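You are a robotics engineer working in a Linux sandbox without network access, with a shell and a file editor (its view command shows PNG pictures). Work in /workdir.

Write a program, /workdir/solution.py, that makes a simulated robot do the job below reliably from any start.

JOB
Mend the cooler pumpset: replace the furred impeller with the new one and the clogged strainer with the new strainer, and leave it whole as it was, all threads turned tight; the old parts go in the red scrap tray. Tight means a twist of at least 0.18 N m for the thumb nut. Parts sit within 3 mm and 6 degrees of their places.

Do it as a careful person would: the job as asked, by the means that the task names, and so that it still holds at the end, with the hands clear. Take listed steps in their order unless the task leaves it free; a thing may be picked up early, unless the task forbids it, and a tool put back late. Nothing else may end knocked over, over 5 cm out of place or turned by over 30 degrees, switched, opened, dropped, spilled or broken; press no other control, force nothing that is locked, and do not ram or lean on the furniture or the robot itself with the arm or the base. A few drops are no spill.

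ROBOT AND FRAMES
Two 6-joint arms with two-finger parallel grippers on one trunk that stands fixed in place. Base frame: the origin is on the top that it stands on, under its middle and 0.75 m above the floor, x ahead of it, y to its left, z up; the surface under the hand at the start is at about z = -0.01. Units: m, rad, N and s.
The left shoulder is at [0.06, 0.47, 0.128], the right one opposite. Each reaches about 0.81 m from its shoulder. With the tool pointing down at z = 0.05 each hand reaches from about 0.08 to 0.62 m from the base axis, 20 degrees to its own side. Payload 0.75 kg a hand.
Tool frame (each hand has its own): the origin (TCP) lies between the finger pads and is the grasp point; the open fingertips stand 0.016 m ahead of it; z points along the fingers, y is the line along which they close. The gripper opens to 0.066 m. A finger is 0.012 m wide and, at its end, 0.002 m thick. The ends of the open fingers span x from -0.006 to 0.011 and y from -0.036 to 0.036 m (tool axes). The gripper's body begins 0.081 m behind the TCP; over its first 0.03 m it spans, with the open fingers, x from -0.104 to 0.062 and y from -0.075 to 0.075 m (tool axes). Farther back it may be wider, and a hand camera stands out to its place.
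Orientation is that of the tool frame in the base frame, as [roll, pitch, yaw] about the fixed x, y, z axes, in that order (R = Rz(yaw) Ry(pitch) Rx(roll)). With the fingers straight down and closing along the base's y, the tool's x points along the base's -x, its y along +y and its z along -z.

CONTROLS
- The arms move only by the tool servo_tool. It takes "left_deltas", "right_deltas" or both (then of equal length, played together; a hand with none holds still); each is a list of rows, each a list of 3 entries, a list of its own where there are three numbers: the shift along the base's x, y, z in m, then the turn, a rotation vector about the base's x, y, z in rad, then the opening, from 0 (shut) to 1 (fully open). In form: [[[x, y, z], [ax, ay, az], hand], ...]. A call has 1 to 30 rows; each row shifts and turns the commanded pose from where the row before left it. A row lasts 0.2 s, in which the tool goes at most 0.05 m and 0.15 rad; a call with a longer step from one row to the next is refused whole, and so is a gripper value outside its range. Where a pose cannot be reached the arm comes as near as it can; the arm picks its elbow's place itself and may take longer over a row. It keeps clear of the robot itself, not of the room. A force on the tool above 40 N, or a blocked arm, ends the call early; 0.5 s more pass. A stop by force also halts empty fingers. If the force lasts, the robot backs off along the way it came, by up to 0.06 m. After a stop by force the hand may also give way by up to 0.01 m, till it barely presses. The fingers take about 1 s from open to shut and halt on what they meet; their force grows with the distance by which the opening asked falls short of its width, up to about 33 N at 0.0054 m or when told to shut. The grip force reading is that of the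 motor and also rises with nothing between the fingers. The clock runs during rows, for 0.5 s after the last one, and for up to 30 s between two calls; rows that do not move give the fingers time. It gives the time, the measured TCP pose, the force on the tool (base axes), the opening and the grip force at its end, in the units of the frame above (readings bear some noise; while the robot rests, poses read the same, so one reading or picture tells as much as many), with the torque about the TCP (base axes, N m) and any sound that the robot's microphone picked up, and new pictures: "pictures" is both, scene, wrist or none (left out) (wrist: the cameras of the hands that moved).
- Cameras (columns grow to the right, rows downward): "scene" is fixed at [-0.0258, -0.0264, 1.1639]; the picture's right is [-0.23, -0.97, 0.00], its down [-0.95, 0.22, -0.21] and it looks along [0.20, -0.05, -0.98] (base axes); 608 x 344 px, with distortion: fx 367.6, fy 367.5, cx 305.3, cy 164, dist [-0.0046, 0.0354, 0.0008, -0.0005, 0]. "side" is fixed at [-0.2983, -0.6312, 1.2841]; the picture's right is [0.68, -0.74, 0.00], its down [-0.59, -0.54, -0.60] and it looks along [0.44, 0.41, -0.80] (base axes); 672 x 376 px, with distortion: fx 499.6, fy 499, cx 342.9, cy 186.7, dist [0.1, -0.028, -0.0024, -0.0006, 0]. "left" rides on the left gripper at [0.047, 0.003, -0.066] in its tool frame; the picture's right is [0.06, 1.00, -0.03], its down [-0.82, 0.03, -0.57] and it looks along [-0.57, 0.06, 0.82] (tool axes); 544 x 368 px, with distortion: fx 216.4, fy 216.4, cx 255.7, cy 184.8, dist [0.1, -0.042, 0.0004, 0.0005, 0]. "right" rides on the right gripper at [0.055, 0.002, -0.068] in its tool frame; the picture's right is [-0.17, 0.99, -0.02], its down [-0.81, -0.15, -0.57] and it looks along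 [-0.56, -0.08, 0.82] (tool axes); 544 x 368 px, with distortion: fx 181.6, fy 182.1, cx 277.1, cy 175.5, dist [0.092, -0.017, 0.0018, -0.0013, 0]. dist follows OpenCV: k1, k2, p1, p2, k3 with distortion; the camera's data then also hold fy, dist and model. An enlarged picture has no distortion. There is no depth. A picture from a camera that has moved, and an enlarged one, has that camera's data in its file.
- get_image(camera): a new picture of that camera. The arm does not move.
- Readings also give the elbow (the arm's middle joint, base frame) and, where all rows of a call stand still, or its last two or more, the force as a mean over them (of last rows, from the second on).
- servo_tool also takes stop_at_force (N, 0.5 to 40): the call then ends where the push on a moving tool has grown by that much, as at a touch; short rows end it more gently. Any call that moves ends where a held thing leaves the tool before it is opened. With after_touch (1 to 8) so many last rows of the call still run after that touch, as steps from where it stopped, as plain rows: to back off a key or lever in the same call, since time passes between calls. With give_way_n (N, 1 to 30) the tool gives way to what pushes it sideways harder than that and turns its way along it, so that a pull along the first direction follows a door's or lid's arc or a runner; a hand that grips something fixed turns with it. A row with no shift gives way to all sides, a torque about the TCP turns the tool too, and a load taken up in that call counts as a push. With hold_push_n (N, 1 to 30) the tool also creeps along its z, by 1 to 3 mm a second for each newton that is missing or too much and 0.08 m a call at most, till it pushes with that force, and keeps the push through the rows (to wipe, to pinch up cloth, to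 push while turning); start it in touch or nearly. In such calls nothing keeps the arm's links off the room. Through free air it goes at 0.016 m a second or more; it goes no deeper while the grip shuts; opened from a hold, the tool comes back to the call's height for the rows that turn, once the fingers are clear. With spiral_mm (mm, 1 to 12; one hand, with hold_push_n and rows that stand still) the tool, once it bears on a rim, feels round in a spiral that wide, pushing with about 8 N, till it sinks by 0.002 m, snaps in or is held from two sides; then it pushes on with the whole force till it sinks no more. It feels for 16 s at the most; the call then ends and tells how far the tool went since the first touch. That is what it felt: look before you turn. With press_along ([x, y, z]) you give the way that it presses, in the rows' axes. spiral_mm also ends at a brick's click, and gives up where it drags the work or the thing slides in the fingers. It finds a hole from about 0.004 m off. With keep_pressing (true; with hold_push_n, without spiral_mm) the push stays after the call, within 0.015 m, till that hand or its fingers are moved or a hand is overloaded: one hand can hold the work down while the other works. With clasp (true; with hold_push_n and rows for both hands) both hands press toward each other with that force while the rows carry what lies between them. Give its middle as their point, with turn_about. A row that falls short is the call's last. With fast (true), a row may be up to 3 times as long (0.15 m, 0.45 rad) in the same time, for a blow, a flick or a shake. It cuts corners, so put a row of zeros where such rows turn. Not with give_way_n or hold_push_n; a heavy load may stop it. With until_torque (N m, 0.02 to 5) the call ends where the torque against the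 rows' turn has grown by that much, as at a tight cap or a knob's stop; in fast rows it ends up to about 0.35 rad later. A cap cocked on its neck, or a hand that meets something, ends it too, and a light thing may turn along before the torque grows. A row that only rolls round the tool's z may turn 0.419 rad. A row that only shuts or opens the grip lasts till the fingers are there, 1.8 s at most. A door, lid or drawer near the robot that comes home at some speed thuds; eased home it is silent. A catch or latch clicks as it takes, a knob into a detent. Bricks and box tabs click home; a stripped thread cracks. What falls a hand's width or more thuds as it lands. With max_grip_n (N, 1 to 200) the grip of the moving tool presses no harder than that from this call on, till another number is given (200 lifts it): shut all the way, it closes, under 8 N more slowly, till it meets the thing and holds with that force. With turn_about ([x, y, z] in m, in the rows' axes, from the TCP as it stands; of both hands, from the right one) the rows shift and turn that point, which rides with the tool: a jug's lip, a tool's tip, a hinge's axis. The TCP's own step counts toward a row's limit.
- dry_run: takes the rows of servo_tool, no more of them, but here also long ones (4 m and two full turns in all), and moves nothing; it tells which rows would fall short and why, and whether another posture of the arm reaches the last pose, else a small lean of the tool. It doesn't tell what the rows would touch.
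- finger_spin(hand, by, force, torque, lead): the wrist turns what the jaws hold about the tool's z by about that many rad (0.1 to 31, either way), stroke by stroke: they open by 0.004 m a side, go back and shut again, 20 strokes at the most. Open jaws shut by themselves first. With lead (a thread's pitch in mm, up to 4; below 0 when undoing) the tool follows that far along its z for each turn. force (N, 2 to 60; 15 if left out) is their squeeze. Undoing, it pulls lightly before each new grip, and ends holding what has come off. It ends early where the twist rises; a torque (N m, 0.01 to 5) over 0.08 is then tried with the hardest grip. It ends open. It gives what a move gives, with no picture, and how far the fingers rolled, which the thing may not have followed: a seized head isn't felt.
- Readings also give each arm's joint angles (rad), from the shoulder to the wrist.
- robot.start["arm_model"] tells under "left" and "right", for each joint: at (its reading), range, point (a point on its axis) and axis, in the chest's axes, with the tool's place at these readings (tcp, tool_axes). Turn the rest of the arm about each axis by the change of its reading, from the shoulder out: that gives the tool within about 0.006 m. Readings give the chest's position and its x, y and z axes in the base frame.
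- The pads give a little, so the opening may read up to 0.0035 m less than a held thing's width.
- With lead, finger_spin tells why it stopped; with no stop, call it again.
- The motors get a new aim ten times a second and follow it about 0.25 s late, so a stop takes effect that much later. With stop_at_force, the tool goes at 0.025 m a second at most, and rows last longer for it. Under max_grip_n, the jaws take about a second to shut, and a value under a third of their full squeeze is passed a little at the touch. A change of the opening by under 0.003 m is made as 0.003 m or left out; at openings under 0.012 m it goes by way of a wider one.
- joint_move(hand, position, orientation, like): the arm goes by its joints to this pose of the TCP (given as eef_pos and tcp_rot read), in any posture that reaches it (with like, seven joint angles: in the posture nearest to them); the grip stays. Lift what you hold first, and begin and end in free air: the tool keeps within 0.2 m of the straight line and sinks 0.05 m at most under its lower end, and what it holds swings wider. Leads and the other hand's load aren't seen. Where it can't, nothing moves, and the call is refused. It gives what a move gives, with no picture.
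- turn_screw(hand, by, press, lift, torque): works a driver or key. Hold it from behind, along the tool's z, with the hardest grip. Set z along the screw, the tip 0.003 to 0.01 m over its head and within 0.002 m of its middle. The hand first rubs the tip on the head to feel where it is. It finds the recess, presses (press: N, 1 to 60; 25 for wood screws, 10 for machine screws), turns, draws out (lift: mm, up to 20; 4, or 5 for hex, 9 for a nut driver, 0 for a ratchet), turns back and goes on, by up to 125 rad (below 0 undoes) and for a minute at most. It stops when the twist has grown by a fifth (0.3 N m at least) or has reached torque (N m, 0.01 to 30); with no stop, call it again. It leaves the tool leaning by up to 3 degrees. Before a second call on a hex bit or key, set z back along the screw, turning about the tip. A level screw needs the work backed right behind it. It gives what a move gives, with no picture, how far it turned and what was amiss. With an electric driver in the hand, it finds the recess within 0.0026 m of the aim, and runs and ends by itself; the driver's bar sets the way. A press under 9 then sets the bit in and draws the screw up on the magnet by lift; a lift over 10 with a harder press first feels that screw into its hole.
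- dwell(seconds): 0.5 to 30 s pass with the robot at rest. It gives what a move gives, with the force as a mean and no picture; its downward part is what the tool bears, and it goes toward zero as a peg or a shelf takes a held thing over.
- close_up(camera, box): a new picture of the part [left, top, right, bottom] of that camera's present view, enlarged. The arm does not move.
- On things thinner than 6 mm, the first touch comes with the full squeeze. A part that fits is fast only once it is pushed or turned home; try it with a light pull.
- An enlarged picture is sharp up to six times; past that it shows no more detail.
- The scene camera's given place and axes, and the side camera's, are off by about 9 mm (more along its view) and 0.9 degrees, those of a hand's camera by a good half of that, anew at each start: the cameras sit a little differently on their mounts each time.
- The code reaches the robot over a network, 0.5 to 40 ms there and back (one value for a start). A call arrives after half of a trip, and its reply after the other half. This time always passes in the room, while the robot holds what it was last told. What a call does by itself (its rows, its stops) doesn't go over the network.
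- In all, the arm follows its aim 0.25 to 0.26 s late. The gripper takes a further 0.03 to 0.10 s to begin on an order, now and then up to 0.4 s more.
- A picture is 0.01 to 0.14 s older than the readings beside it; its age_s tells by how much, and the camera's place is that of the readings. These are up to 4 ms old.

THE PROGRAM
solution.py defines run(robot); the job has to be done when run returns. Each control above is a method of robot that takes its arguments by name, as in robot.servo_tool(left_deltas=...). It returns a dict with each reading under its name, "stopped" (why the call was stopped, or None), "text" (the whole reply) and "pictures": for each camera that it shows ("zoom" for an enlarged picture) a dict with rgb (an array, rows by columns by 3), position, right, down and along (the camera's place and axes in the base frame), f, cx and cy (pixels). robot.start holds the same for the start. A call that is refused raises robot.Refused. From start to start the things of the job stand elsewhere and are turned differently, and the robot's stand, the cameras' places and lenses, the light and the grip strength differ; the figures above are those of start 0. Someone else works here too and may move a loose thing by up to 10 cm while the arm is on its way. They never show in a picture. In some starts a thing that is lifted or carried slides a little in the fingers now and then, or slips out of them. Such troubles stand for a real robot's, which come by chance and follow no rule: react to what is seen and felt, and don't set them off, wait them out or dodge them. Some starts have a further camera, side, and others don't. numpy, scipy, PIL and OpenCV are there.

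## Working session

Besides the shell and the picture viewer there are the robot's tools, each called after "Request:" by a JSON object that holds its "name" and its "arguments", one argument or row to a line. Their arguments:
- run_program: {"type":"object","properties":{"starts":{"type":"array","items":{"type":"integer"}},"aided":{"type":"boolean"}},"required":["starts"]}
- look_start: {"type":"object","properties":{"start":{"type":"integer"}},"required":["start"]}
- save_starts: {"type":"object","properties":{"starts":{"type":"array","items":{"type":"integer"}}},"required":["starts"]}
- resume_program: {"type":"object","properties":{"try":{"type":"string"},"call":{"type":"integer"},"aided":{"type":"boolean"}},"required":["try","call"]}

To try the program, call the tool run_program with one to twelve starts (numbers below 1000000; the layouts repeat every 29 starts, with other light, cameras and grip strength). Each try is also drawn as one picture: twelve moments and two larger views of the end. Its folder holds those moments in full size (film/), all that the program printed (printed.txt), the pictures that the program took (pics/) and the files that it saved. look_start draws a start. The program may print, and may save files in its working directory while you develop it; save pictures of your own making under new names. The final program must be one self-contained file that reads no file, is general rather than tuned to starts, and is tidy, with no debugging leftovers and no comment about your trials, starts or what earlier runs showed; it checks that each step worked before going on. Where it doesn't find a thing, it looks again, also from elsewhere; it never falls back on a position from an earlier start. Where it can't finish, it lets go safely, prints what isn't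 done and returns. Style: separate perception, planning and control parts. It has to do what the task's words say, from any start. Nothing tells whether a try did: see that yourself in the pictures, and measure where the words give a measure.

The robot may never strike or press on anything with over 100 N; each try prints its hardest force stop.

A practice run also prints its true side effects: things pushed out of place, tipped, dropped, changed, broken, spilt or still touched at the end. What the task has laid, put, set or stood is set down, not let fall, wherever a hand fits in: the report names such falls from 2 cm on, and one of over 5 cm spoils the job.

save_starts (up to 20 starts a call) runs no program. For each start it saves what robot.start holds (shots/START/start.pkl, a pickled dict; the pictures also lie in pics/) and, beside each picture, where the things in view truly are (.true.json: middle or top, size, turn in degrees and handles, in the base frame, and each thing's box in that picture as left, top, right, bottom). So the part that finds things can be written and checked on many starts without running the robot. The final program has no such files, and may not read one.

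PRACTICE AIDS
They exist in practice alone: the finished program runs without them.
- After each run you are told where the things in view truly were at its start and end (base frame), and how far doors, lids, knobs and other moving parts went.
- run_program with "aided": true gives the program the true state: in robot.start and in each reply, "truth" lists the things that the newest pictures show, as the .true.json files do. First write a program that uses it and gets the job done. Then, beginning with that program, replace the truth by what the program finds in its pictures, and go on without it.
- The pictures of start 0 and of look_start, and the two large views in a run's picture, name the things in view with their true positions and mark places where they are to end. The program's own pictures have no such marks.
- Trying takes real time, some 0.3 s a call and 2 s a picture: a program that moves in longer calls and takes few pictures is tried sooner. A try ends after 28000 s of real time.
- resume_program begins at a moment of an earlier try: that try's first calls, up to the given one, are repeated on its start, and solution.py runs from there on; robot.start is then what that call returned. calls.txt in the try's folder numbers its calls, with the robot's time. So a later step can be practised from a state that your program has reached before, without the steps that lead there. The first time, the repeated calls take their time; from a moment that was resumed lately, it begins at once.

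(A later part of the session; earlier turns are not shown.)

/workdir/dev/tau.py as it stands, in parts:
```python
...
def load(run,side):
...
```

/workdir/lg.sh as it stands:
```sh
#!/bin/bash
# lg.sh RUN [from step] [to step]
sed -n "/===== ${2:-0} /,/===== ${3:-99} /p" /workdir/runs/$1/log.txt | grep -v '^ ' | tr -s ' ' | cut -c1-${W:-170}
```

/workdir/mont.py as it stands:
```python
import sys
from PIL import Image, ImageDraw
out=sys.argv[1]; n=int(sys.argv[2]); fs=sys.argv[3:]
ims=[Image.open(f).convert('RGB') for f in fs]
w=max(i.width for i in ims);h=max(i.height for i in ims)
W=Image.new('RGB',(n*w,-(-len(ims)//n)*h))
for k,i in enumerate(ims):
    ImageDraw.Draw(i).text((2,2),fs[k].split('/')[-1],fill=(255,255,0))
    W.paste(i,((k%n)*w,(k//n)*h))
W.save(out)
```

```bash
cd /workdir && cat dev/debug.py dev/trace.py dev/mid.py dev/ed.py dev/calls.py dev/fits.py dev/lib.py
```

```text
import pickle, time, zlib
np.set_printoptions(precision=2,suppress=True,linewidth=200)
def fmt(g): return np.r_[g[:3]*1e3,g[3:]/DEG]
NPIC=[0]
def dump(view,items,text):
    im=view.rgb.copy()
    for k,(sh,T) in enumerate(items):
        for p in view.outline(sh,T)[1]:
            x,y=np.round(p).astype(int);im[y,x]=[(0,255,0),(255,0,255),(0,255,255)][k%3]
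    NPIC[0]+=1;cv2.putText(im,f'{NPIC[0]} {text}',(3,14),0,.45,(255,255,0));cv2.imwrite(f'v{NPIC[0]:03d}.png',im[...,::-1])
def extra(o): return [l for l in o['text'].split('\n') if not l.startswith(('left_','right_','chest','t:','right joints allow','left joints allow'))]
class Recorder:
    def __init__(s,robot,calls=0): s.robot=robot;s.start=robot.start;s.Refused=robot.Refused;s.calls=calls;s.truth=robot.start.get('truth',[]);s.trace=[];s.t=0
    def __getattr__(s,name):
        f=getattr(s.robot,name)
        def call(**k):
            r=f(**k);s.calls+=1;s.t=r.get('t',s.t)
            if r.get('pictures'): s.pic=list(r['pictures'].values())[0];s.truth=r.get('truth',[])
            s.trace.append((s.calls,name,k,{a:b for a,b in r.items() if a not in('pictures','truth')}))
            if name!='close_up':
                e=[l for l in extra(r) if l and not l.startswith('stops so far')]
                if e: log('   !!',name,[l[:230] for l in e])
            return r
        return call
# development harness: logging, overlays, checkpoints
import traceback,sys,os
cv2.setNumThreads(1)
LOG=open('log.txt','w');REC=[None];VIEWS=[]
def log(*a): print(f'[{REC[0].calls} {REC[0].t:.0f}]',*a,file=LOG,flush=True)
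def flush_views(keep=0):
    while len(VIEWS)>keep:
        v=VIEWS.pop(0);im=v.rgb.copy();txt=v.tag
        for k,(sc,px) in enumerate(v.best.values()):
            for x,y in np.round(px).astype(int):
                if 0<=x<im.shape[1] and 0<=y<im.shape[0]:im[y,x]=[(0,255,0),(255,0,255),(0,255,255)][k%3]
            txt+=' %.2f'%sc[1]
        cv2.putText(im,f'{v.n} {txt}',(3,14),0,.45,(255,255,0));cv2.imwrite(f'v{v.n:04d}.jpg',im[...,::-1],[1,92])
_vi=View.__init__
def vi(s,*a,**k):
    _vi(s,*a,**k);s.n=REC[0].calls;s.best={};s.tag='/'.join([f.name for f in traceback.extract_stack() if f.name not in('vi','_close_up','view','map_view','w','<lambda>','<listcomp>')][-3:]);flush_views();VIEWS.append(s)
View.__init__=vi
_refine=refine
def refine(view,shape,*a,**k):
    f=_refine(view,shape,*a,**k)
    if f.count and f.score()>view.best.get(id(shape),[(-1,)])[0][0]: view.best[id(shape)]=((f.score(),f.support),view.outline(shape,f.frame)[1])
    return f
def sups(): return ' '.join('%.2f'%b[0][1] for b in VIEWS[-1].best.values()) if VIEWS else ''
def hook(cls,name,after):
    f=getattr(cls,name)
    def w(s,*a,**k):
        r=f(s,*a,**k);log(name,after(s,r,*a,**k));return r
    setattr(cls,name,w)
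def rel(s):
    h=s.hand;T=inverse(h.pump@h.held.seat())@h.tool@h.hold;n=h.held.kind.symmetry
    return f'rel {T[:3,3]*1e3} tilt {T[:2,2]/DEG} yaw {wrap(yaw_of(T)/DEG,360/n) if n else 0:.1f}' if length(T[:3,3])<.08 else ''
hook(Worker,'watch_held',lambda s,r,*a:f'{sups()} hold {s.hand.hold[:3,3]*1e3} {s.hand.hold[:2,2]/DEG} {rel(s)}')
hook(Worker,'watch_mounted',lambda s,r,p,*a:f'{sups()} rise {p.rise:.2f} {fmt(offset(s.hand.pump@p.seat(p.rise),r))} tool {apply(inverse(r),s.hand.tool[:3,3])*1e3} {(inverse(s.hand.pump)@s.hand.tool)[:2,2]/DEG} w {s.hand.width}')
hook(Worker,'watch_loose',lambda s,r,p,f,*a:f'{sups()} {fmt(gap(f,r))} map {p.frame[:3,3]*1e3}')
hook(Worker,'gauge_scale',lambda s,r:f'{s.bench.scale:.4f} -> {r:.4f}')
hook(Worker,'close_on',lambda s,r,p,*a:f'{s.hand.width*1e3:.1f} of {p.kind.grip*p.unit*1e3:.1f} hold {s.hand.hold[:3,3]*1e3} {s.hand.hold[:2,2]/DEG}')
hook(Hand,'register',lambda s,r,*a:f'{s.side} {s.shift*1e3} {rotvec(s.droop)/DEG}')
hook(Hand,'calibrate',lambda s,r:f'{sups()} {s.mount[:3,3]*1e3}')
hook(Arm,'feed',lambda s,r,g,*a,**k:f'left {r*1e3:.1f} F {s.force} err {fmt(s.error(g))}')
hook(Arm,'heave',lambda s,r,*a,**k:f'left {r*1e3:.1f} F {s.force} wound {s.wound*1e3}')
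hook(Arm,'roll',lambda s,r,*a,**k:f'{s.angles[5]:.3f} cmd {s.command[5]:.3f} twist {s.effort[5]:.2f} {r}')
hook(Bench,'spot_part',lambda s,r,e,p:f'{p.name} {r} {sups()} {p.frame[:3,3]*1e3 if p.frame is not None else None}')
hook(Job,'plan',lambda s,r,p,w:f'{p.name} {r.hand.side} cost {r.cost:.1f} slant {np.arcsin(r.grasp[2,0])/DEG:.0f} to {r.target.where} {r.target.frame[:2,3]} yaw {yaw_of(r.target.frame@r.grasp@DOWN)/DEG:.0f}')
class Saver(pickle.Pickler):
    def persistent_id(s,o): return 'robot' if isinstance(o,Recorder) else None
class Loader(pickle.Unpickler):
    def persistent_load(s,p): return REC[0]
    def find_class(s,m,n): return globals()[n] if m==__name__ else super().find_class(m,n)
Kind.__reduce_ex__=lambda s,p:(kind_named,(s.build.__name__[4:].upper(),))
def kind_named(n): return globals()[n]
View.__getstate__=lambda s:dict(camera=s.camera)
def checkpoint(job,k):
    import types
    m=types.ModuleType(__name__);vars(m).update(globals());sys.modules[__name__]=m
    Saver(open(f'ck{k}.pkl','wb')).dump((job,REC[0].calls))
NT=[0]
def ti(s,m):
    Exception.__init__(s,m);log('!! TROUBLE',m,[f.name for f in traceback.extract_stack() if f.name!='w'][-6:-1]);NT[0]+=1
    if NT[0]>MAXT: raise RuntimeError('too many troubles')
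Trouble.__init__=ti
MAXT=9
RESUME=None
def run(robot):
    REC[0]=robot=Recorder(robot);first=0
    if RESUME: first=RESUME[1];job,robot.calls=Loader(open(f'/workdir/runs/{RESUME[0]}/ck{first}.pkl','rb')).load()
    else: job=Job(robot)
    try:
        for k,(text,action,*a) in list(enumerate(job.steps()))[first:]:
            checkpoint(job,k);log('=====',k,text);
            if not job.attempt(text,action,*a): print('GAVE UP',k);break
        else: print('ALL DONE')
    except Exception as e:
        log(traceback.format_exc());print('FAILED',k,text,repr(e))
    finally: flush_views();pickle.dump(robot.trace,open('trace.pkl','wb'));log('cpu',time.process_time())

def mid(robot,run,k,call):
    REC[0]=robot=Recorder(robot)
    job,_=Loader(open(f'/workdir/runs/{run}/ck{k}.pkl','rb')).load();robot.calls=call
    for h in job.hands:
        h._read(robot.start);h.wound=np.clip(h.effort*h.GIVE,-h.slack,h.slack);h.command=h.angles+h._sag(h.angles)+h.wound;h.doubt=.5
    return robot,job

def truth(robot,cam,*names):
    robot.get_image(camera=cam)
    return [(t['name'][-8:],t['centre'],t['yaw'],t.get('tilt')) for t in robot.truth if any(n in t['name'] for n in names)]
class F:
    def __init__(s,n):
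        import glob
        s.p=n if '/' in n else glob.glob(f'/workdir/src/{n}_*.py')[0];s.s=open(s.p).read()
    def __enter__(s): return s
    def __exit__(s,t,*a):
        if t is None: open(s.p,'w').write(s.s)
    def rep(s,a,b):
        assert a in s.s,a
        s.s=s.s.replace(a,b)
    def cut(s,a,b,new):
        i=s.s.index(a);j=s.s.index(b,i+1) if b else len(s.s);s.s=s.s[:i]+new+s.s[j:]
import pickle,sys,numpy as np
np.set_printoptions(precision=2,suppress=True,linewidth=200)
tr=pickle.load(open(f'/workdir/runs/{sys.argv[1]}/trace.pkl','rb'))
a,b=int(sys.argv[2]),int(sys.argv[3])
for n,name,k,r in tr:
    if a<=n<=b and name!='close_up':
        s='left' if 'left_deltas' in k or k.get('hand')=='left' else 'right'
        rows=k.get(s+'_deltas',[[[0,0,0],[0,0,0],0]])
        print(n,'%.1f'%r['t'],s[0],len(rows),'d',np.sum([x[0] for x in rows],0)*1e3,'pos',np.array(r[s+'_eef_pos'])*1e3,'F',np.array(r[s+'_force']),'M',np.array(r[s+'_moment']),'w',r[s+'_gripper_width'],r[s+'_grasp_force'],'q',np.array(r[s+'_joint angles'])[[0,1,3,4,5,6]].tolist() if len(sys.argv)>4 else '')
import re,sys,glob,numpy as np
k=int(sys.argv[1])
for d in sorted(sum([glob.glob(f'/workdir/runs/{p}*') for p in sys.argv[2:]],[])):
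    t=open(d+'/log.txt').read();m=re.search(r'gauge_scale .* -> ([0-9.]+)',t)
    if not m or f'===== {k} ' not in t: continue
    s=float(m[1]);L=t.split(f'===== {k} ')[1].split('=====')[0].split('\n');o=[]
    for a,b in zip(L,L[1:]):
        if ('feed' in a or 'heave' in a) and 'rel [' in b:
            r=np.array(re.search(r'rel \[([^\]]*)\]',b)[1].split(),float);o.append('%s%.1f(%.1f)'%('H'*('heave' in a),r[2]/s,np.hypot(*r[:2])))
        if 'watch_mounted' in b: o.append('=>'+re.search(r'rise (\S+)',b)[1])
    print(d[-9:],s,' '.join(o))
import glob,pickle,sys,os
for f in sorted(glob.glob('/workdir/src/[a-z]_*.py')): exec(compile(open(f).read(),f,'exec'))
from plot import grid,panel
np.set_printoptions(precision=2,suppress=True,linewidth=200)
def draw(view,items,text='',z=1,crop=None):
    im=cv2.resize(view.rgb,None,fx=z,fy=z,interpolation=cv2.INTER_CUBIC);allp=[]
    for k,(sh,T) in enumerate(items):
        px=view.outline(sh,T)[1];allp.append(px)
        for p in px:
            x,y=np.round((p+.5)*z-.5).astype(int);im[y:y+1+(z>1.5),x:x+1+(z>1.5)]=[(0,255,0),(255,0,255),(0,255,255)][k%3]
    if crop:
        P=np.vstack(allp);c=((P.min(0)+P.max(0))/2*z).astype(int) if len(P) else np.array(im.shape[1::-1])//2
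        x=max(0,min(c[0]-crop[0]//2,im.shape[1]-crop[0]));y=max(0,min(c[1]-crop[1]//2,im.shape[0]-crop[1]));im=im[y:y+crop[1],x:x+crop[0]].copy()
    cv2.putText(im,text,(3,14),0,.45,(255,255,0));return im
def fmt(g): return np.r_[g[:3]*1e3,g[3:]/DEG]
def bundle(obs,D,free,blurs=(4,3,2,2,1.5,1,1,.8,.8),sig=3.):
    """obs: dicts view,model,T,key(start) ; D holds dims plus (key,name) per-start entries"""
    D0=dict(D)
    def mk(o,D):
        d={k:v for k,v in D.items() if isinstance(k,str)};d.update({k[1]:v for k,v in D.items() if not isinstance(k,str) and k[0]==o['key']})
        return o['model'](d,Shape(o['scale']))
    for blur in blurs:
      for rep in range(2):
        n=len(free);H=np.eye(n)/sig**2;g=np.array([D0[k]-D[k] for k in free])/sig**2;back=[]
        for o in obs:
            v,T=o['view'],o['T'];sh=mk(o,D);P,px,nr,seen=v.outline(sh,T)
            off,tr=v.crossings(px,nr,np.ceil(2.5*blur+2));miss,w=pull_of_edges(off,tr,np.zeros(len(P)),blur)
            o['sup']=(tr*np.exp(-.5*off**2)).max(1).mean();w=w/blur**2
            A=pixel_slopes(v,T,P,nr);B=np.zeros((len(P),n));eye=apply(inverse(T),v.camera[:3,3])
            for i,k in enumerate(free):
                if not isinstance(k,str) and k[0]!=o['key']:continue
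                d=dict(D);d[k]+=1e-3;s2=mk(o,d);s2.cylinders=[];s2.boxes=[];Q=s2.edges(eye)[0]
                if len(Q)==len(seen):B[:,i]=((Q[seen]-P)*A[:,:3]).sum(1)/1e-3
            K=np.diag(1/np.square(o.get('spread',[.02]*3+[.05]*3)));o.setdefault('prior',T)
            Ai=np.linalg.inv(A.T*w@A+K);AB=A.T*w@B;ga=A.T*w@miss-K@offset(o['prior'],T)
            H+=B.T*w@B-AB.T@Ai@AB;g+=B.T*w@miss-AB.T@Ai@ga;back.append((Ai,AB,ga))
        x=np.linalg.solve(H,g)
        for k,dx in zip(free,x):D[k]+=dx
        for o,(Ai,AB,ga) in zip(obs,back):o['T']=o['T']@nudged(np.eye(4),Ai@(ga-AB@x))
    return dict(zip(free,np.sqrt(np.diag(np.linalg.inv(H)))))
```

```bash
cd /workdir && python3 dev/fits.py 6 017 015; python3 dev/fits.py 7 017 015; python3 dev/fits.py 8 017 015; python3 dev/fits.py 9 017 015;python3 dev/fits.py 11 017 015
```

```text
15_start1 0.9608 13.0(0.3) 10.7(0.5) H-0.1(0.5) =>0.09
15_start3 1.0057 21.8(0.6) 13.8(1.0) 12.5(0.7) H0.4(0.8) =>1.94 =>2.80 =>2.15 37.4(0.5) 12.9(0.4) 10.7(0.3) H-0.9(0.7) =>1.36
5_start33 1.0978 17.2(1.0) 14.9(0.4) 12.7(0.5) H-0.2(0.3) =>0.61
15_start6 1.0976 13.6(0.6) 0.4(0.1) H0.2(0.6) =>1.52
7_start10 1.0757 17.5(0.7) 14.6(0.2) 9.0(0.1) H0.7(0.4) =>0.51
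7_start12 1.1272 23.4(5.3) 15.0(0.7) 14.4(1.0) H9.3(1.2) =>10.45 =>9.38 =>9.36 H37.5(3.0) 19.5(0.9) 14.5(0.4) 0.5(0.4) H0.0(0.1) =>0.82
7_start13 1.0952 20.9(0.7) 16.6(0.4) 16.4(0.3) 16.3(0.6) 16.2(0.5) 16.2(0.5) H0.1(0.6) =>0.54
17_start2 0.9808 17.5(0.5) 15.2(0.1) 15.1(0.1) H0.3(0.7) =>1.09
17_start4 1.0974 15.8(1.2) 15.7(1.0) H2.7(0.9) =>3.58 =>3.67 =>4.26 H57.7(4.8) 19.1(0.3) 17.4(0.2) 21.9(0.3) 16.3(0.7) 19.1(1.9) 16.2(0.8) 16.0(0.8) H-0.0(0.2) =>1.20
17_start5 1.1 25.6(2.0) 17.0(0.3) 17.4(0.7) 17.1(0.3) 18.1(1.6) 17.1(0.0) 17.1(0.2) 16.8(0.9) 17.3(0.7) 16.9(0.2) 17.3(0.6) 18.7(1.6) 16.7(0.6) 16.8(0.6) 17.1(0.3) 17.2(0.3) 17.0(0.5) 16.6(0.5) 17.1(0.8) 16.6(0.6) 17.0(0.9) 17.3(0.8) 16.6(0.4) 23.9(0.8) 17.6(0.8) 16.8(0.3) 17.1(0.9) 17.3(0.4) 30.2(2.2) 16.9(0.3) 18.0(1.2) 16.9(0.3) 16.2(0.5) 16.0(0.5) H-0.1(0.1) =>1.36
17_start7 1.0427 21.3(1.1) 17.1(0.6) 23.9(2.1) 16.9(0.5) 17.1(0.9) 16.8(0.3) 17.2(0.2) 15.4(0.6) 15.4(0.6) H-0.1(0.3) =>1.91 =>2.59 =>2.45 H59.1(1.2) 28.9(1.0) 17.0(0.7) 15.9(0.6) 15.7(0.6) H0.0(0.7) =>1.37
17_start9 1.0624 
15_start1 0.9608 20.8(1.7) 14.9(0.8) 0.2(1.1) =>0.30
15_start3 1.0057 13.2(1.1) 0.7(0.9) =>0.42
5_start33 1.0978 13.5(0.2) 0.6(0.6) =>0.34
15_start6 1.0976 13.6(0.2) 0.4(0.8) =>0.45
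7_start10 1.0757 14.7(1.0) 0.8(0.9) =>0.29
7_start12 1.1272 14.3(0.3) 0.8(0.9) =>0.84
7_start13 1.0952 15.8(0.1) 0.7(0.7) =>0.56
17_start2 0.9808 16.7(0.8) 0.8(1.0) =>0.37
17_start4 1.0974 14.5(0.9) 0.3(0.9) =>0.49
17_start5 1.1 18.7(0.7) 13.3(0.6) 0.7(0.7) =>0.61
17_start7 1.0427 20.8(3.4) 13.2(0.4) 0.6(1.2) =>0.52
15_start1 0.9608 11.0(0.4) 0.6(0.7) =>0.07
15_start3 1.0057 9.8(0.6) -0.7(0.5) =>-0.20
5_start33 1.0978 10.4(0.7) 1.2(0.8) =>-0.16
15_start6 1.0976 10.7(1.0) 0.3(1.2) =>-0.31
7_start10 1.0757 17.1(2.7) 11.1(0.4) 9.4(0.5) H-0.2(0.7) =>0.42
7_start12 1.1272 9.2(0.3) 0.3(1.3) =>0.17
7_start13 1.0952 19.9(0.5) 7.2(0.6) 0.9(1.0) =>0.22
17_start2 0.9808 23.8(4.2) 22.9(0.1) 14.3(0.3) 14.8(0.4) 10.4(0.3) 0.1(0.2) =>-0.22
17_start4 1.0974 9.9(0.6) -0.3(1.2) =>-0.24
17_start5 1.1 14.5(0.5) 9.8(0.3) 0.7(0.8) =>0.26
17_start7 1.0427 13.6(0.6) 19.5(1.6) 10.9(1.5) 9.1(1.6) H-0.9(1.0) =>-0.31
15_start1 0.9608 7.2(1.1) 7.3(1.1) =>7.25
15_start3 1.0057 14.5(0.8) 4.5(0.7) 4.4(0.6) =>4.25
5_start33 1.0978 6.6(1.3) 5.4(1.3) =>5.22
15_start6 1.0976 14.4(2.3) 8.6(0.5) 5.0(1.3) =>4.13
7_start10 1.0757 15.0(1.4) 7.0(0.5) 5.0(0.6) =>5.21
7_start12 1.1272 10.9(0.3) 8.0(0.4) 6.3(1.0) =>6.46
7_start13 1.0952 6.1(0.3) 6.0(0.4) =>6.37
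17_start2 0.9808 6.3(0.3) 6.4(0.1) =>5.93
17_start4 1.0974 13.9(0.9) 5.6(1.3) 5.5(1.3) =>5.40
17_start5 1.1 
17_start7 1.0427 6.1(0.6) 3.7(0.9) =>3.62
15_start1 0.9608 15.9(2.3) 6.4(0.6) 6.5(0.6) =>7.06
15_start3 1.0057 4.3(0.7) 4.3(0.6) =>3.87
5_start33 1.0978 7.6(0.3) 4.8(0.9) =>5.58
15_start6 1.0976 5.8(0.9) 5.7(0.9) =>5.41
7_start10 1.0757 
7_start12 1.1272 6.1(1.1) 6.0(0.9) =>6.47
7_start13 1.0952 11.5(0.4) 6.4(0.5) 6.3(0.5) =>6.61
17_start2 0.9808 7.1(0.1) 7.1(0.1) =>7.15
17_start4 1.0974 15.2(1.2) 6.6(0.2) 4.7(0.6) =>5.13
17_start7 1.0427 14.3(1.9) 7.3(0.6) 5.0(1.3) =>4.90
```

```bash
cd /workdir && W=190 ./lg.sh 017_start12 6 7 | head -70
```

```text
[358 490] ===== 6 fit the new impeller
[361 490] spot_part new impeller True 0.82 [ 205.06 -261.12 -27.02]
[361 490] plan new impeller right cost 0.2 slant 0 to pump [ 0.3 -0.1] yaw -10
[364 498] watch_standing 0.78 [-2.97 -3.74 23.1 0.4 -0.27 -0.32] map [ 201.48 -265.96 -3.85]
[366 500] watch_standing 0.77 [-0.45 -0.38 0.59 0.02 -0.05 -0.03] map [ 201.37 -266.23 -3.34]
[369 503] close_on 16.7 of 18.5 hold [ 2.66 1.17 33.15] [-0.02 0.04]
[371 505] watch_held 0.71 hold [ 1.86 -0.04 33.16] [-0.19 -0.22] 
[373 508] watch_held 0.78 0.75 hold [ 2.45 -0.07 32.82] [-0.73 -0.21] rel [ 0.43 -0.36 54.96] tilt [ 0.14 -0.33] yaw -0.1
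[375 510] watch_held 0.76 0.75 hold [ 2.41 -0. 32.6 ] [-0.47 -0.03] rel [-0.69 1.26 30.75] tilt [-0.21 0.11] yaw 0.2
[379 513] watch_held 0.75 0.76 hold [ 2.39 -0.01 32.62] [-0.37 -0.09] rel [-0.04 -0.33 23.41] tilt [-0.5 0.43] yaw 0.2
[384 518] feed left 0.8 F [2.1 4.1 9.4] err [ 0.44 -0.15 -0.81 -0.22 0.16 -0.21]
[385 518] watch_held 0.80 0.61 hold [ 7.28 0.13 23.4 ] [0.27 0.5 ] rel [-4.93 2. 26.36] tilt [-0.68 0.58] yaw -1.9
[387 519] watch_held 0.81 0.61 hold [ 7.27 0.13 23.16] [0.61 0.19] rel [-4.75 1.85 26.67] tilt [0.28 0.34] yaw 0.1
[393 524] watch_held 0.77 0.73 hold [ 7.86 -0.42 31.71] [-13.07 0.9 ] rel [-0.65 0.4 17.67] tilt [13.29 -2.32] yaw 9.8
[395 526] feed left 0.6 F [-5. 3.5 14.1] err [-1.89 0.93 -0.57 -0.11 0.83 0.22]
[396 526] watch_held 0.70 0.66 hold [11.56 -0.27 30.49] [-21.82 0.44] rel [-0.57 0.45 16.86] tilt [ 7.08 -4.73] yaw 1.3
[399 529] feed left 25.1 F [-8.7 3.4 15.9] err [ 0.5 0.1 -25.12 -0.21 0.76 0.02]
[400 529] watch_held 0.72 0.66 hold [11.92 -0.26 30.62] [-23.04 0.47] rel [-0.78 0.61 16.24] tilt [ 7.45 -5.38] yaw 1.6
[414 542] heave left 22.7 F [-11. 3.3 35.4] wound [-11.89 71.32 19.4 18.11 5.16 -3.68]
[416 543] watch_held 0.70 0.77 hold [11.71 -0.37 31. ] [-23.1 0.69] rel [-1.09 0.52 10.53] tilt [ 6.74 -4.57] yaw 2.3
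[420 547] watch_mounted 0.69 0.82 rise 10.45 [-0.96 0.35 -0. 4.03 5.36 3.47] tool [15.51 -4.38 71. ] [18.52 -3.63] w 0.032
[423 553] plan new impeller right cost 0.0 slant 0 to pump [ 0.3 -0.1] yaw 5
[426 560] watch_mounted 0.75 0.86 rise 9.38 [-0.1 0.06 -0. 4.13 4.73 3.75] tool [-5.05 3.93 74.49] [-1.74 -2.79] w 0.032
[429 563] watch_mounted 0.74 0.84 rise 9.36 [-0.33 0.07 -0. 4.14 4.85 3.85] tool [-6.9 7.19 58.15] [0.05 0.46] w 0.032
[434 569] close_on 16.3 of 18.5 hold [ 3.51 0.26 34.44] [-0.24 0.29]
[436 571] feed left 13.4 F [-3.6 -5.3 -8.3] err [ 0.5 0.2 13.36 0.28 -0.13 0.14]
[438 572] heave left -4.6 F [ 0.3 1.4 -4.8] wound [ -0.68 -21.71 -10.83 0.18 4.4 3.26]
[440 574] watch_held 0.74 hold [ 4.09 0.01 34.73] [-0.97 -0.16] rel [ 1.9 2.29 42.24] tilt [ 3.57 -4.38] yaw 7.6
[442 579] watch_held 0.78 0.71 hold [ 4.33 0.03 34.35] [-0.94 -0.06] rel [ 0.86 -1.06 51.17] tilt [-0.8 0.72] yaw -0.2
[444 581] watch_held 0.76 0.72 hold [ 4.42 0.02 34.18] [-0.8 -0.24] rel [-1.81 0.62 28.21] tilt [-0.1 -0.11] yaw -0.4
[449 585] watch_held 0.75 0.74 hold [ 4.47 0.01 34.06] [-0.86 -0.05] rel [-0.41 -0.28 23.48] tilt [ 0.18 -0.28] yaw 0.6
[452 588] feed left 5.6 F [-1. -2.5 2.3] err [-0.05 1.05 -5.64 -0.11 0.15 0.22]
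[453 588] watch_held 0.75 0.74 hold [ 4.49 0. 34.13] [-0.95 -0.12] rel [ 0.01 -0.85 21.95] tilt [ 0.02 -0.11] yaw -0.1
[455 589] watch_held 0.78 0.73 hold [ 4.44 0.02 34.12] [-0.81 -0.07] rel [ 0.42 -0.43 29.6 ] tilt [0.05 0.12] yaw -0.2
[459 592] watch_held 0.77 0.73 hold [ 4.52 0. 34.08] [-1.01 -0.07] rel [-0.06 0.1 25.96] tilt [0.69 0.68] yaw 0.1
[461 594] feed left 0.1 F [ 7.8 11.1 9.2] err [ 0.08 -0.31 -0.11 0.36 -0.38 0.2 ]
[462 594] watch_held 0.79 0.70 hold [ 4.54 -0.11 34.11] [-1.1 0.09] rel [-0.33 0.28 16.34] tilt [0.58 0.49] yaw -0.5
[473 604] feed left 9.8 F [ 4.9 8. 18.7] err [ 0.2 0.3 -9.82 -0.55 0.35 0.1 ]
[474 604] watch_held 0.74 0.76 hold [ 4.55 -0.24 34.18] [-1.25 0.29] rel [-0.34 0.1 0.54] tilt [0.29 0.17] yaw -0.2
[478 608] !! servo_tool ['stopped in row 2 (right hand): the force on the tool passed its limit at 40 N (the readings are from after the stop); the commanded pose is now the measured one']
[478 608] heave left 9.5 F [1.7 2.5 5.2] wound [ 0. 19.66 0. 0. 0. 0. ]
[480 609] watch_held 0.72 0.75 hold [ 4.28 -0.27 31.52] [-1.49 0.39] rel [-0.11 0.06 0. ] tilt [0.47 0.15] yaw -0.1
[484 613] watch_mounted 0.76 0.84 rise 0.82 [-0.24 0.26 0. 0.17 0.06 0.17] tool [ 3.87 0.11 69.19] [1.48 0.84] w 0.0323
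[484 613] ===== 7 put the cover back
```

```bash
cd /workdir && python3 mont.py /tmp/m.png 2 runs/017_start12/v0379.jpg runs/017_start12/v0385.jpg runs/017_start12/v0387.jpg runs/017_start12/v0393.jpg; python3 dev/calls.py 017_start12 378 396
```

```text
378 513.2 r 2 d [ 0.8  -0.14  0.02] pos [305.5 -94.3 175.4] F [-3.5 -3.7  0.9] M [ 0.11  0.02 -0.05] w 0.0163 32.9 q 
380 514.2 r 2 d [-1.01  0.32  2.18] pos [305.2 -93.7 172.3] F [3.8 6.6 4.7] M [-0.3   0.11  0.  ] w 0.0163 33.0 q 
381 515.2 r 2 d [ 0.33 -0.14 -2.2 ] pos [304.5 -93.5 171.7] F [1.6 5.8 4.8] M [-0.28  0.1  -0.05] w 0.0163 32.3 q 
382 516.1 r 2 d [ 0.69 -0.24 -2.18] pos [305.  -93.7 171.3] F [1.8 5.2 6.9] M [-0.35  0.16 -0.03] w 0.0163 33.2 q 
383 517.0 r 2 d [ 0.44 -0.14 -2.19] pos [305.5 -93.8 170.3] F [-1.1 -0.2  3.6] M [-0.06 -0.04  0.03] w 0.0163 33.3 q 
384 517.9 r 2 d [ 0.19 -0.1  -2.17] pos [305.4 -93.9 169.2] F [2.1 4.1 9.4] M [-0.32  0.2   0.04] w 0.0163 33.5 q 
386 519.0 r 2 d [5.34 1.14 6.14] pos [306.5 -93.7 169.1] F [-11.9 -14.3  -8.9] M [ 0.18 -0.16 -0.04] w 0.0163 33.0 q 
388 520.0 r 2 d [ 5.53 -0.39  0.1 ] pos [308.5 -93.8 169.4] F [-12.5  -9.7  -2.8] M [-0.46  0.28 -0.03] w 0.0163 32.6 q 
389 520.9 r 2 d [ 3.28 -1.18 -1.97] pos [308.9 -94.2 169.3] F [-14.2 -11.6  -1.4] M [-0.26  0.54  0.05] w 0.016 33.4 q 
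390 521.9 r 2 d [ 2.6  -0.77 -1.42] pos [309.7 -94.3 169.2] F [-16.2 -12.5   0.4] M [-0.34  0.61 -0.04] w 0.016 33.3 q 
391 522.8 r 2 d [ 1.62 -0.46 -1.22] pos [310.7 -94.2 168.7] F [-13.   -7.1   3.2] M [-0.42  0.66  0.  ] w 0.016 33.8 q 
392 523.7 r 2 d [ 0.65 -0.45  0.  ] pos [311.2 -94.4 168.6] F [-13.3  -8.8   3.3] M [-0.38  0.65  0.04] w 0.016 33.2 q 
394 525.4 r 4 d [-8.96 -0.32  2.77] pos [306.3 -95.5 169. ] F [-5.2  4.5 11.2] M [-0.47  0.73  0.  ] w 0.016 33.1 q 
395 526.3 r 2 d [-1.03  0.46 -2.19] pos [306.1 -95.6 168.9] F [-5.   3.5 14.1] M [-0.52  0.66 -0.07] w 0.016 32.7 q 
```

View /tmp/m.png

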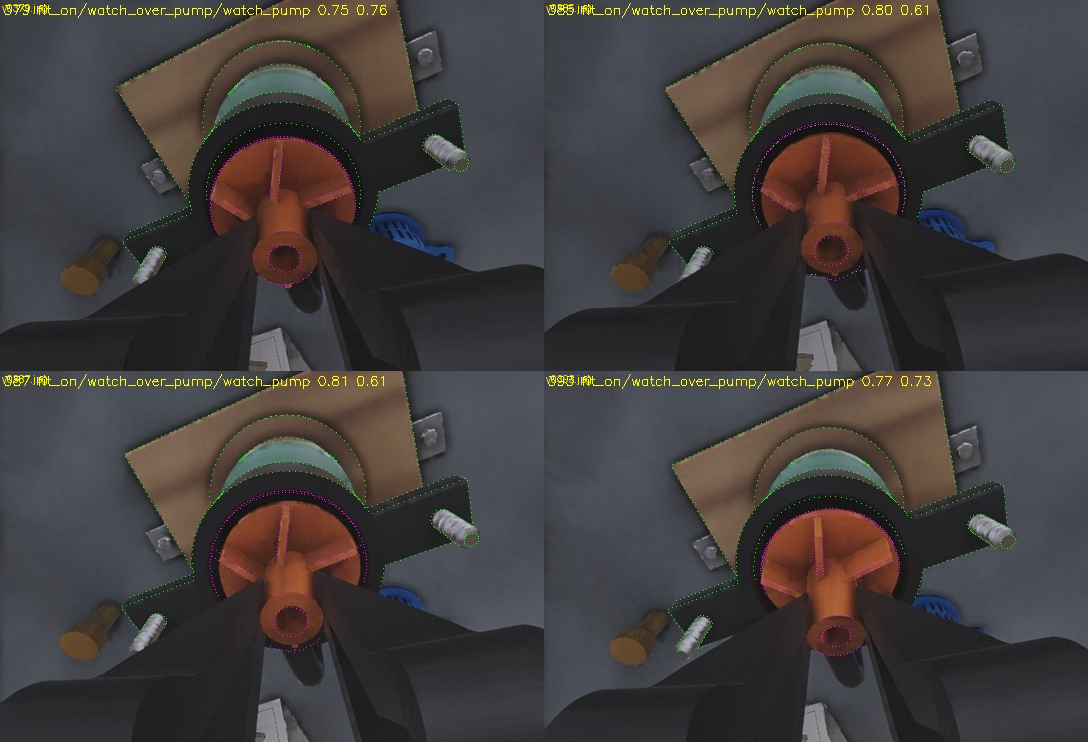

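```bash
cd /workdir && cat dev/exp6.py; for r in 018 019 020; do echo == $r; grep -v '^ ' runs/${r}_start8/log.txt | tr -s ' ' | cut -c1-200 | head -40; done
```

```text
def run(robot):
    robot,job=mid(robot,'017_start8',3,277)
    h,o=job.hands;w=job.workers[h];p=job.bench.parts['clogged strainer'];h.opening=0;o.opening=o.width/.066
    try:
        def show(t):
            tr=truth(robot,'scene','cover','clogged');print(t,[a[1:] for a in tr],h.force,'%.2f'%h.effort[5],h.width);return tr
        T=h.tool.copy()
        h.heave(-0.01,most=28);h.relax();h.feed(up(0.006)@T,0.006);show('pressed')
        for i in range(3): robot.servo_tool(left_deltas=[[[0,0,.02],[0,0,0],0],[[0,0,-.02],[0,0,0],0]]*2,fast=True)
        h.send([],free=False);show('shaken')
        h.feed(up(0.0185)@T,0.006,step=0.001);h.relax();show('top')
        h.held=p
        for i in range(14):
            h.roll(h.angles[5]+h.wound[5]+0.025,rest=2)
            if i%2: show('tw')
        h.relax()
        h.glide(up(0.02)@h.tool);show('up')
    except Exception: print(traceback.format_exc()[-400:])
    finally: flush_views();pickle.dump(robot.trace,open('trace.pkl','wb'))
== 018
[278 0] !! get_image ['taken']
[283 406] feed left -0.7 F [-5.5 9.3 -9. ] err [ 0.1 0.8 -0.7 0.22 -0.12 -0. ]
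[284 406] !! get_image ['taken']
[288 409] feed left 0.5 F [-6.2 10.6 -8.2] err [-0.1 0.2 0.5 0. 0. 0. ]
[289 409] !! get_image ['taken']
[294 413] feed left -0.5 F [-5.2 8.2 -8.8] err [ 0. -0.2 -0.5 -0.09 -0.06 -0.11]
[295 413] !! get_image ['taken']
[299 416] feed left -3.1 F [-8.7 12.1 -8.6] err [-0.7 1.1 -3.1 0.33 0.23 -0. ]
[300 416] !! get_image ['taken']
[302 417] feed left -0.1 F [-7.9 13.5 -8.9] err [-0.2 0.3 -0.1 0.05 0.03 0. ]
[303 417] !! get_image ['taken']
[305 418] feed left -1.6 F [-9.5 15.3 -8.9] err [-0.2 0.6 -1.6 0.25 0.24 0. ]
[306 418] !! get_image ['taken']
[309 419] !! get_image ['taken']
== 019
[282 403] feed left -1.5 F [-5.2 10. -7.7] err [-0.5 0.4 -1.5 0. 0. 0. ]
[285 406] !! get_image ['taken']
[290 410] feed left -1.0 F [-6.2 9.3 -8.2] err [ 0.2 0. -1. -0.13 -0.02 -0.11]
[291 410] !! get_image ['taken']
[293 412] !! get_image ['taken']
[294 412] feed left -2.1 F [-6. 10.4 -7.5] err [-0.1 0.8 -2.1 0.19 0.13 -0. ]
[295 412] !! get_image ['taken']
[296 413] feed left -1.0 F [-7.6 12.4 -8.6] err [ 0. -0.2 -1. 0. 0. 0. ]
[297 413] !! get_image ['taken']
[298 414] feed left -1.0 F [-7.7 11.9 -9.3] err [-0.2 -0.4 -1. -0.05 -0.03 0. ]
[299 414] !! get_image ['taken']
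[300 416] roll -0.032 cmd -0.027 twist -0.00 False
[301 416] !! get_image ['taken']
[302 417] roll -0.018 cmd 0.003 twist 0.23 False
[303 417] !! get_image ['taken']
[304 418] roll -0.015 cmd 0.033 twist 0.78 False
[305 418] !! get_image ['taken']
[307 419] !! get_image ['taken']
== 020
[281 401] heave left 10.0 F [ 2.5 -2.9 30.4] wound [-1.35 74.25 23.38 1.27 -5.03 -4.29]
[286 406] feed left -1.3 F [-5.4 7.4 -7.8] err [-0.1 -0.2 -1.3 -0.03 -0.16 -0.12]
[287 406] !! get_image ['taken']
[292 411] !! get_image ['taken']
[293 412] feed left -4.0 F [-8.7 12.5 -8.8] err [-1.2 0.5 -4. 0.6 0.14 -0.12]
[295 412] !! get_image ['taken']
[296 414] roll -0.031 cmd -0.032 twist 0.05 False
[297 415] roll -0.008 cmd -0.007 twist 0.06 False
[298 415] !! get_image ['taken']
[299 416] roll 0.013 cmd 0.018 twist 0.04 False
[300 417] roll 0.038 cmd 0.043 twist 0.03 False
[301 417] !! get_image ['taken']
[302 418] roll 0.061 cmd 0.068 twist 0.02 False
[303 419] roll 0.089 cmd 0.093 twist 0.05 False
[304 419] !! get_image ['taken']
[305 420] roll 0.113 cmd 0.118 twist 0.03 False
[306 422] roll 0.137 cmd 0.143 twist 0.03 False
[307 422] !! get_image ['taken']
[308 423] roll 0.168 cmd 0.168 twist 0.04 False
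[309 424] roll 0.191 cmd 0.193 twist 0.07 False
[310 424] !! get_image ['taken']
[311 425] roll 0.213 cmd 0.218 twist 0.04 False
[312 426] roll 0.238 cmd 0.243 twist 0.04 False
[313 426] !! get_image ['taken']
[314 427] roll 0.264 cmd 0.268 twist 0.05 False
[315 428] roll 0.285 cmd 0.293 twist 0.03 False
[316 428] !! get_image ['taken']
[319 430] !! get_image ['taken']
```

```bash
cd /workdir && W=170 ./lg.sh 017_start8 3 4 | head -20; python3 dev/calls.py 017_start8 274 292; W=170 ./lg.sh 017_start2 3 5 | grep -E 'close_on|feed|heave'
```

```text
[264 378] ===== 3 scrap the clogged strainer
[267 384] plan clogged strainer left cost 0.2 slant 0 to tray [0.26 0.4 ] yaw 82
[270 391] watch_mounted 0.75 0.72 rise -0.71 [-0.36 -0.3 0. 0.08 -0.24 0.06] tool [ 4.27 -3.67 60.93] [-0.84 1.44] w 0.0636
[273 393] watch_mounted 0.82 0.68 rise 0.05 [-0.1 0.01 0. -0.07 -0.11 -0.12] tool [ 1.9 -1.54 56. ] [-0.83 0.06] w 0.0636
[277 398] close_on 47.6 of 50.1 hold [ 1.08 1.09 29.71] [-0.06 -0.35]
[278 398] feed left 18.9 F [-1.6 2.4 -6. ] err [ 0.1 -0.3 18.92 -0.09 -0.06 0. ]
[281 401] heave left -1.3 F [ 0.5 0.1 -8.5] wound [ -0.03 -27.02 -5.18 2.78 4.25 1.63]
[283 402] watch_held 0.68 hold [ 0.71 0.32 29.84] [ 0.41 -1. ] rel [-0.37 0.46 32.18] tilt [-1.29 1.04] yaw -0.1
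[289 413] watch_held 0.70 hold [ 0.7 0.28 29.68] [ 0.29 -0.63] 
[299 422] feed left 17.7 F [-1.1 0.5 23.6] err [ -0.42 -0.22 -17.68 0.05 0.24 -0.53]
[303 427] watch_standing 0.74 [-0.82 2.26 0.59 0.34 0.45 0.09] map [254.23 391.15 0.29]
[307 433] spot_part clogged strainer True 0.71 [256.56 392.56 12.38]
[307 433] ===== 4 take off the cover
274 394.4 l 3 d [  0.26  -0.3  -25.25] pos [317.8  55.7 152.9] F [ 12.7 -19.9   4. ] M [ 0.23  0.24 -0.04] w 0.0636 0.0 q 
275 395.3 l 2 d [-2.35 -0.43 -2.04] pos [315.6  56.4 151.1] F [ 12.6 -20.    4.4] M [ 0.36  0.13 -0.04] w 0.0636 0.0 q 
276 396.2 l 2 d [ 1.47 -0.92 -8.29] pos [314.8  55.8 150.9] F [ 1.5 -2.   0.2] M [ 0.11 -0.03  0.  ] w 0.0636 0.1 q 
277 397.6 l 3 d [0. 0. 0.] pos [314.5  56.3 151. ] F [ 2.4 -1.7  0.5] M [ 0.07  0.24 -0.03] w 0.0476 33.4 q 
278 398.5 l 2 d [-0.82 -0.58  6.67] pos [314.4  56.6 151. ] F [-1.6  2.4 -6. ] M [-0.4  -0.23  0.  ] w 0.0476 32.6 q 
279 399.4 l 2 d [ 0.71 -1.18  9.31] pos [314.8  55.  154.2] F [-1.6  3.1 -9.8] M [-0.34 -0.14 -0.03] w 0.0476 32.8 q 
280 400.4 l 2 d [-0.28  1.4   9.65] pos [315.1  55.1 161.9] F [-0.1  3.  -8.9] M [-0.26 -0.21 -0.1 ] w 0.0476 32.6 q 
281 401.3 l 2 d [-1.41  2.24  9.07] pos [314.3  56.4 171.2] F [ 0.5  0.1 -8.5] M [-0.21 -0.18 -0.01] w 0.0476 33.6 q 
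282 402.4 l 3 d [ 0.17 -0.58  8.06] pos [314.   56.8 183.3] F [-4.1  3.9 -9.5] M [-0.26 -0.25  0.03] w 0.0476 32.5 q 
284 408.8 l 27 d [-50.87 336.92 -67.5 ] pos [263.1 395.6 143.3] F [ 0.3 -1.5  5.8] M [ 0.12  0.3  -0.01] w 0.0476 32.7 q 
286 410.8 l 5 d [ -7.11  -1.46 -44.23] pos [254.7 391.9  97.6] F [1.5 0.5 6.6] M [ 0.08  0.32 -0.03] w 0.0476 32.6 q 
288 412.7 l 4 d [  4.93  -3.6  -28.54] pos [261.6 387.6  67.9] F [ 0.2 -1.   6.6] M [ 0.2   0.26 -0.04] w 0.0476 32.7 q 
290 414.1 l 4 d [ -1.2    1.36 -22.72] pos [260.3 388.7  45. ] F [ 1.6 -2.   7.2] M [0.09 0.35 0.  ] w 0.0476 32.7 q 
291 415.0 l 2 d [-0.11 -0.8  -2.07] pos [259.5 388.6  42.1] F [ 0.2 -1.9  6.3] M [0.23 0.3  0.02] w 0.0476 32.9 q 
292 416.0 l 2 d [-0.02  0.01 -1.99] pos [259.7 388.6  40.2] F [ 1.  -1.3  7.5] M [ 0.22  0.29 -0.02] w 0.0476 33.1 q 
[263 400] close_on 49.0 of 51.0 hold [-1.54 -0.48 28.37] [11.9 -0.03]
[268 405] feed left -0.2 F [-12.2 19.6 -8.1] err [-0.1 0. -0.19 0.14 0.33 0.07]
[287 425] feed left 14.0 F [ 3. -1.6 16.1] err [ 0.45 0.56 -14.04 -0.25 -0.1 0.13]
[308 453] close_on 30.8 of 32.1 hold [ 2.06 -0.75 24.18] [ 0.26 -0.24]
[317 462] feed left -0.6 F [-12.2 23.3 -9.4] err [ 0.2 0.8 -0.65 -0.34 -0.02 0.69]
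[331 478] feed left 16.4 F [ 0.6 0.5 13.6] err [ -0.25 0.32 -16.42 0.34 0.22 -0.29]
```

```bash
cd /workdir && for r in 018 019 020; do echo == $r; cut -c1-220 runs/${r}_start8/printed.txt; done; python3 - <<'E'
import json,glob
for s in (8,1,2,3):
    f=glob.glob(f'/workdir/shots/{s}/pics/*scene.true.json')[0]
    d=json.load(open(f))
    d=d if isinstance(d,list) else d.get('things',d)
    print(s)
    for t in d:
        if any(n in t['name'] for n in('cover','clogged','nut')): print('  ',{k:v for k,v in t.items() if k not in('box',)})
E
```

```text
== 018
start [('mp cover', [0.311, 0.053, 0.125], -83.0, 0), ('strainer', [0.311, 0.053, 0.137], -83.0, 0)] [ 1.2 -1.   0.8]
0 [('mp cover', [0.311, 0.052, 0.131], -83.0, 0), ('strainer', [0.311, 0.052, 0.143], -83.0, 0)] [-5.5  9.3 -9. ]
1 [('mp cover', [0.311, 0.052, 0.136], -83.0, 0), ('strainer', [0.311, 0.052, 0.148], -83.0, 0)] [-6.2 10.6 -8.2]
2 [('mp cover', [0.311, 0.052, 0.141], -83.0, 1), ('strainer', [0.311, 0.052, 0.153], -83.0, 0)] [-5.2  8.2 -8.8]
3 [('mp cover', [0.312, 0.051, 0.149], -83.0, 1), ('strainer', [0.312, 0.051, 0.161], -83.0, 0)] [-8.7 12.1 -8.6]
4 [('mp cover', [0.312, 0.05, 0.154], -83.0, 1), ('strainer', [0.312, 0.05, 0.166], -83.0, 0)] [-7.9 13.5 -8.9]
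5 [('mp cover', [0.312, 0.05, 0.161], -83.0, 1), ('strainer', [0.312, 0.05, 0.172], -83.0, 1)] [-9.5 15.3 -8.9]
up [('mp cover', [0.312, 0.049, 0.182], -83.0, 1), ('strainer', [0.312, 0.05, 0.194], -83.0, 1)] [-12.   19.1 -11.1]
== 019
light [([0.311, 0.053, 0.125], -83.0, 0), ([0.311, 0.053, 0.137], -83.0, 0)] [ 2.  -3.6  0.4] 0.00 0.0492
lift [([0.311, 0.053, 0.134], -83.0, 0), ([0.311, 0.053, 0.146], -83.0, 0)] [-6.2  9.3 -8.2] 0.01 0.0492
up [([0.311, 0.052, 0.135], -83.0, 0), ([0.311, 0.052, 0.147], -83.0, 0)] [-3.2  7.  -5.5] -0.00 0.0488
up [([0.312, 0.052, 0.138], -83.0, 0), ([0.312, 0.052, 0.15], -83.0, 0)] [-6.  10.4 -7.5] -0.00 0.0488
up [([0.312, 0.052, 0.141], -83.0, 0), ([0.312, 0.052, 0.152], -83.0, 0)] [-7.6 12.4 -8.6] 0.01 0.0488
up [([0.312, 0.052, 0.143], -83.0, 0), ([0.311, 0.052, 0.154], -83.0, 0)] [-7.7 11.9 -9.3] -0.02 0.0488
tw [([0.311, 0.052, 0.143], -85.0, 0), ([0.311, 0.052, 0.155], -85.0, 0)] [-7.3 11.1 -8.4] -0.00 0.0488
tw [([0.311, 0.052, 0.143], -85.0, 0), ([0.311, 0.052, 0.155], -85.0, 0)] [ 1.3 -4.8  2.1] 0.23 0.0488
tw [([0.311, 0.051, 0.143], -85.0, 0), ([0.311, 0.052, 0.155], -85.0, 0)] [ 3.1 -9.   5. ] 0.78 0.0488
up [([0.311, 0.052, 0.163], -86.0, 0), ([0.311, 0.052, 0.175], -86.0, 0)] [-12.   19.2 -10.5] -0.03 0.0488
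== 020
pressed [([0.311, 0.053, 0.133], -83.0, 0), ([0.311, 0.053, 0.144], -83.0, 0)] [-5.4  7.4 -7.8] 0.01 0.0476
shaken [([0.313, 0.051, 0.143], -83.0, 0), ([0.313, 0.051, 0.155], -83.0, 0)] [  8.5 -14.8  12.5] 0.07 0.0476
top [([0.312, 0.052, 0.151], -83.0, 0), ([0.312, 0.052, 0.162], -83.0, 0)] [-8.9 12.4 -8.7] 0.04 0.0476
tw [([0.312, 0.052, 0.151], -86.0, 0), ([0.313, 0.052, 0.162], -86.0, 0)] [-5.3  9.2 -6.4] 0.06 0.0476
tw [([0.312, 0.052, 0.151], -89.0, 0), ([0.312, 0.052, 0.162], -89.0, 0)] [-1.4  3.2 -3.1] 0.03 0.0476
tw [([0.313, 0.052, 0.151], -92.0, 0), ([0.313, 0.052, 0.162], -92.0, 0)] [-0.6  2.3 -2.7] 0.05 0.0476
tw [([0.313, 0.052, 0.151], -94.0, 0), ([0.313, 0.052, 0.162], -94.0, 0)] [ 2.  -2.7  0.5] 0.03 0.0476
tw [([0.313, 0.051, 0.151], -97.0, 0), ([0.313, 0.051, 0.163], -97.0, 0)] [ 4.8 -7.7  2.4] 0.07 0.0476
tw [([0.313, 0.051, 0.151], -100.0, 0), ([0.313, 0.051, 0.163], -100.0, 0)] [ 4.7 -7.5  2.6] 0.04 0.0476
tw [([0.313, 0.051, 0.151], -103.0, 0), ([0.313, 0.051, 0.162], -103.0, 0)] [  8.  -12.3   5.3] 0.03 0.0476
up [([0.312, 0.05, 0.172], -103.0, 1), ([0.312, 0.05, 0.184], -103.0, 1)] [-13.1  19.3  -9.6] 0.05 0.0476
8
   {'name': 'pump cover', 'centre': [0.311, 0.053, 0.125], 'size': [0.117, 0.059, 0.017], 'yaw': -83.0, 'tilt': 0, 'foot_top_z': [0.117, 0.134]}
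   {'name': 'thumb nut', 'centre': [0.305, 0.101, 0.148], 'size': [0.024, 0.024, 0.045], 'yaw': 45.0, 'tilt': 0, 'foot_top_z': [0.126, 0.171]}
   {'name': 'thumb nut', 'centre': [0.317, 0.004, 0.148], 'size': [0.024, 0.024, 0.045], 'yaw': -55.0, 'tilt': 0, 'foot_top_z': [0.125, 0.17]}
   {'name': 'clogged strainer', 'centre': [0.311, 0.053, 0.137], 'size': [0.117, 0.059, 0.033], 'yaw': -83.0, 'tilt': 0, 'foot_top_z': [0.121, 0.154]}
1
   {'name': 'pump cover', 'centre': [0.338, -0.091, 0.126], 'size': [0.116, 0.058, 0.017], 'yaw': -85.0, 'tilt': 0, 'foot_top_z': [0.117, 0.134]}
   {'name': 'thumb nut', 'centre': [0.333, -0.043, 0.147], 'size': [0.024, 0.024, 0.044], 'yaw': -85.0, 'tilt': 0, 'foot_top_z': [0.125, 0.169]}
   {'name': 'thumb nut', 'centre': [0.342, -0.139, 0.149], 'size': [0.024, 0.024, 0.044], 'yaw': -44.0, 'tilt': 0, 'foot_top_z': [0.127, 0.171]}
   {'name': 'clogged strainer', 'centre': [0.338, -0.091, 0.137], 'size': [0.116, 0.058, 0.032], 'yaw': -85.0, 'tilt': 0, 'foot_top_z': [0.121, 0.154]}
2
   {'name': 'pump cover', 'centre': [0.326, 0.003, 0.124], 'size': [0.118, 0.059, 0.017], 'yaw': -86.0, 'tilt': 0, 'foot_top_z': [0.115, 0.132]}
   {'name': 'thumb nut', 'centre': [0.322, 0.052, 0.147], 'size': [0.024, 0.024, 0.045], 'yaw': -28.0, 'tilt': 0, 'foot_top_z': [0.124, 0.169]}
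   {'name': 'thumb nut', 'centre': [0.329, -0.046, 0.145], 'size': [0.024, 0.024, 0.045], 'yaw': -86.0, 'tilt': 0, 'foot_top_z': [0.123, 0.168]}
   {'name': 'clogged strainer', 'centre': [0.326, 0.003, 0.136], 'size': [0.118, 0.059, 0.033], 'yaw': -86.0, 'tilt': 0, 'foot_top_z': [0.119, 0.152]}
3
   {'name': 'pump cover', 'centre': [0.227, -0.025, 0.128], 'size': [0.12, 0.06, 0.017], 'yaw': -85.0, 'tilt': 0, 'foot_top_z': [0.119, 0.136]}
   {'name': 'thumb nut', 'centre': [0.222, 0.025, 0.15], 'size': [0.025, 0.025, 0.046], 'yaw': -85.0, 'tilt': 0, 'foot_top_z': [0.127, 0.173]}
   {'name': 'thumb nut', 'centre': [0.231, -0.075, 0.15], 'size': [0.025, 0.025, 0.046], 'yaw': -85.0, 'tilt': 0, 'foot_top_z': [0.127, 0.173]}
   {'name': 'clogged strainer', 'centre': [0.227, -0.025, 0.14], 'size': [0.12, 0.06, 0.034], 'yaw': -85.0, 'tilt': 0, 'foot_top_z': [0.123, 0.157]}
```

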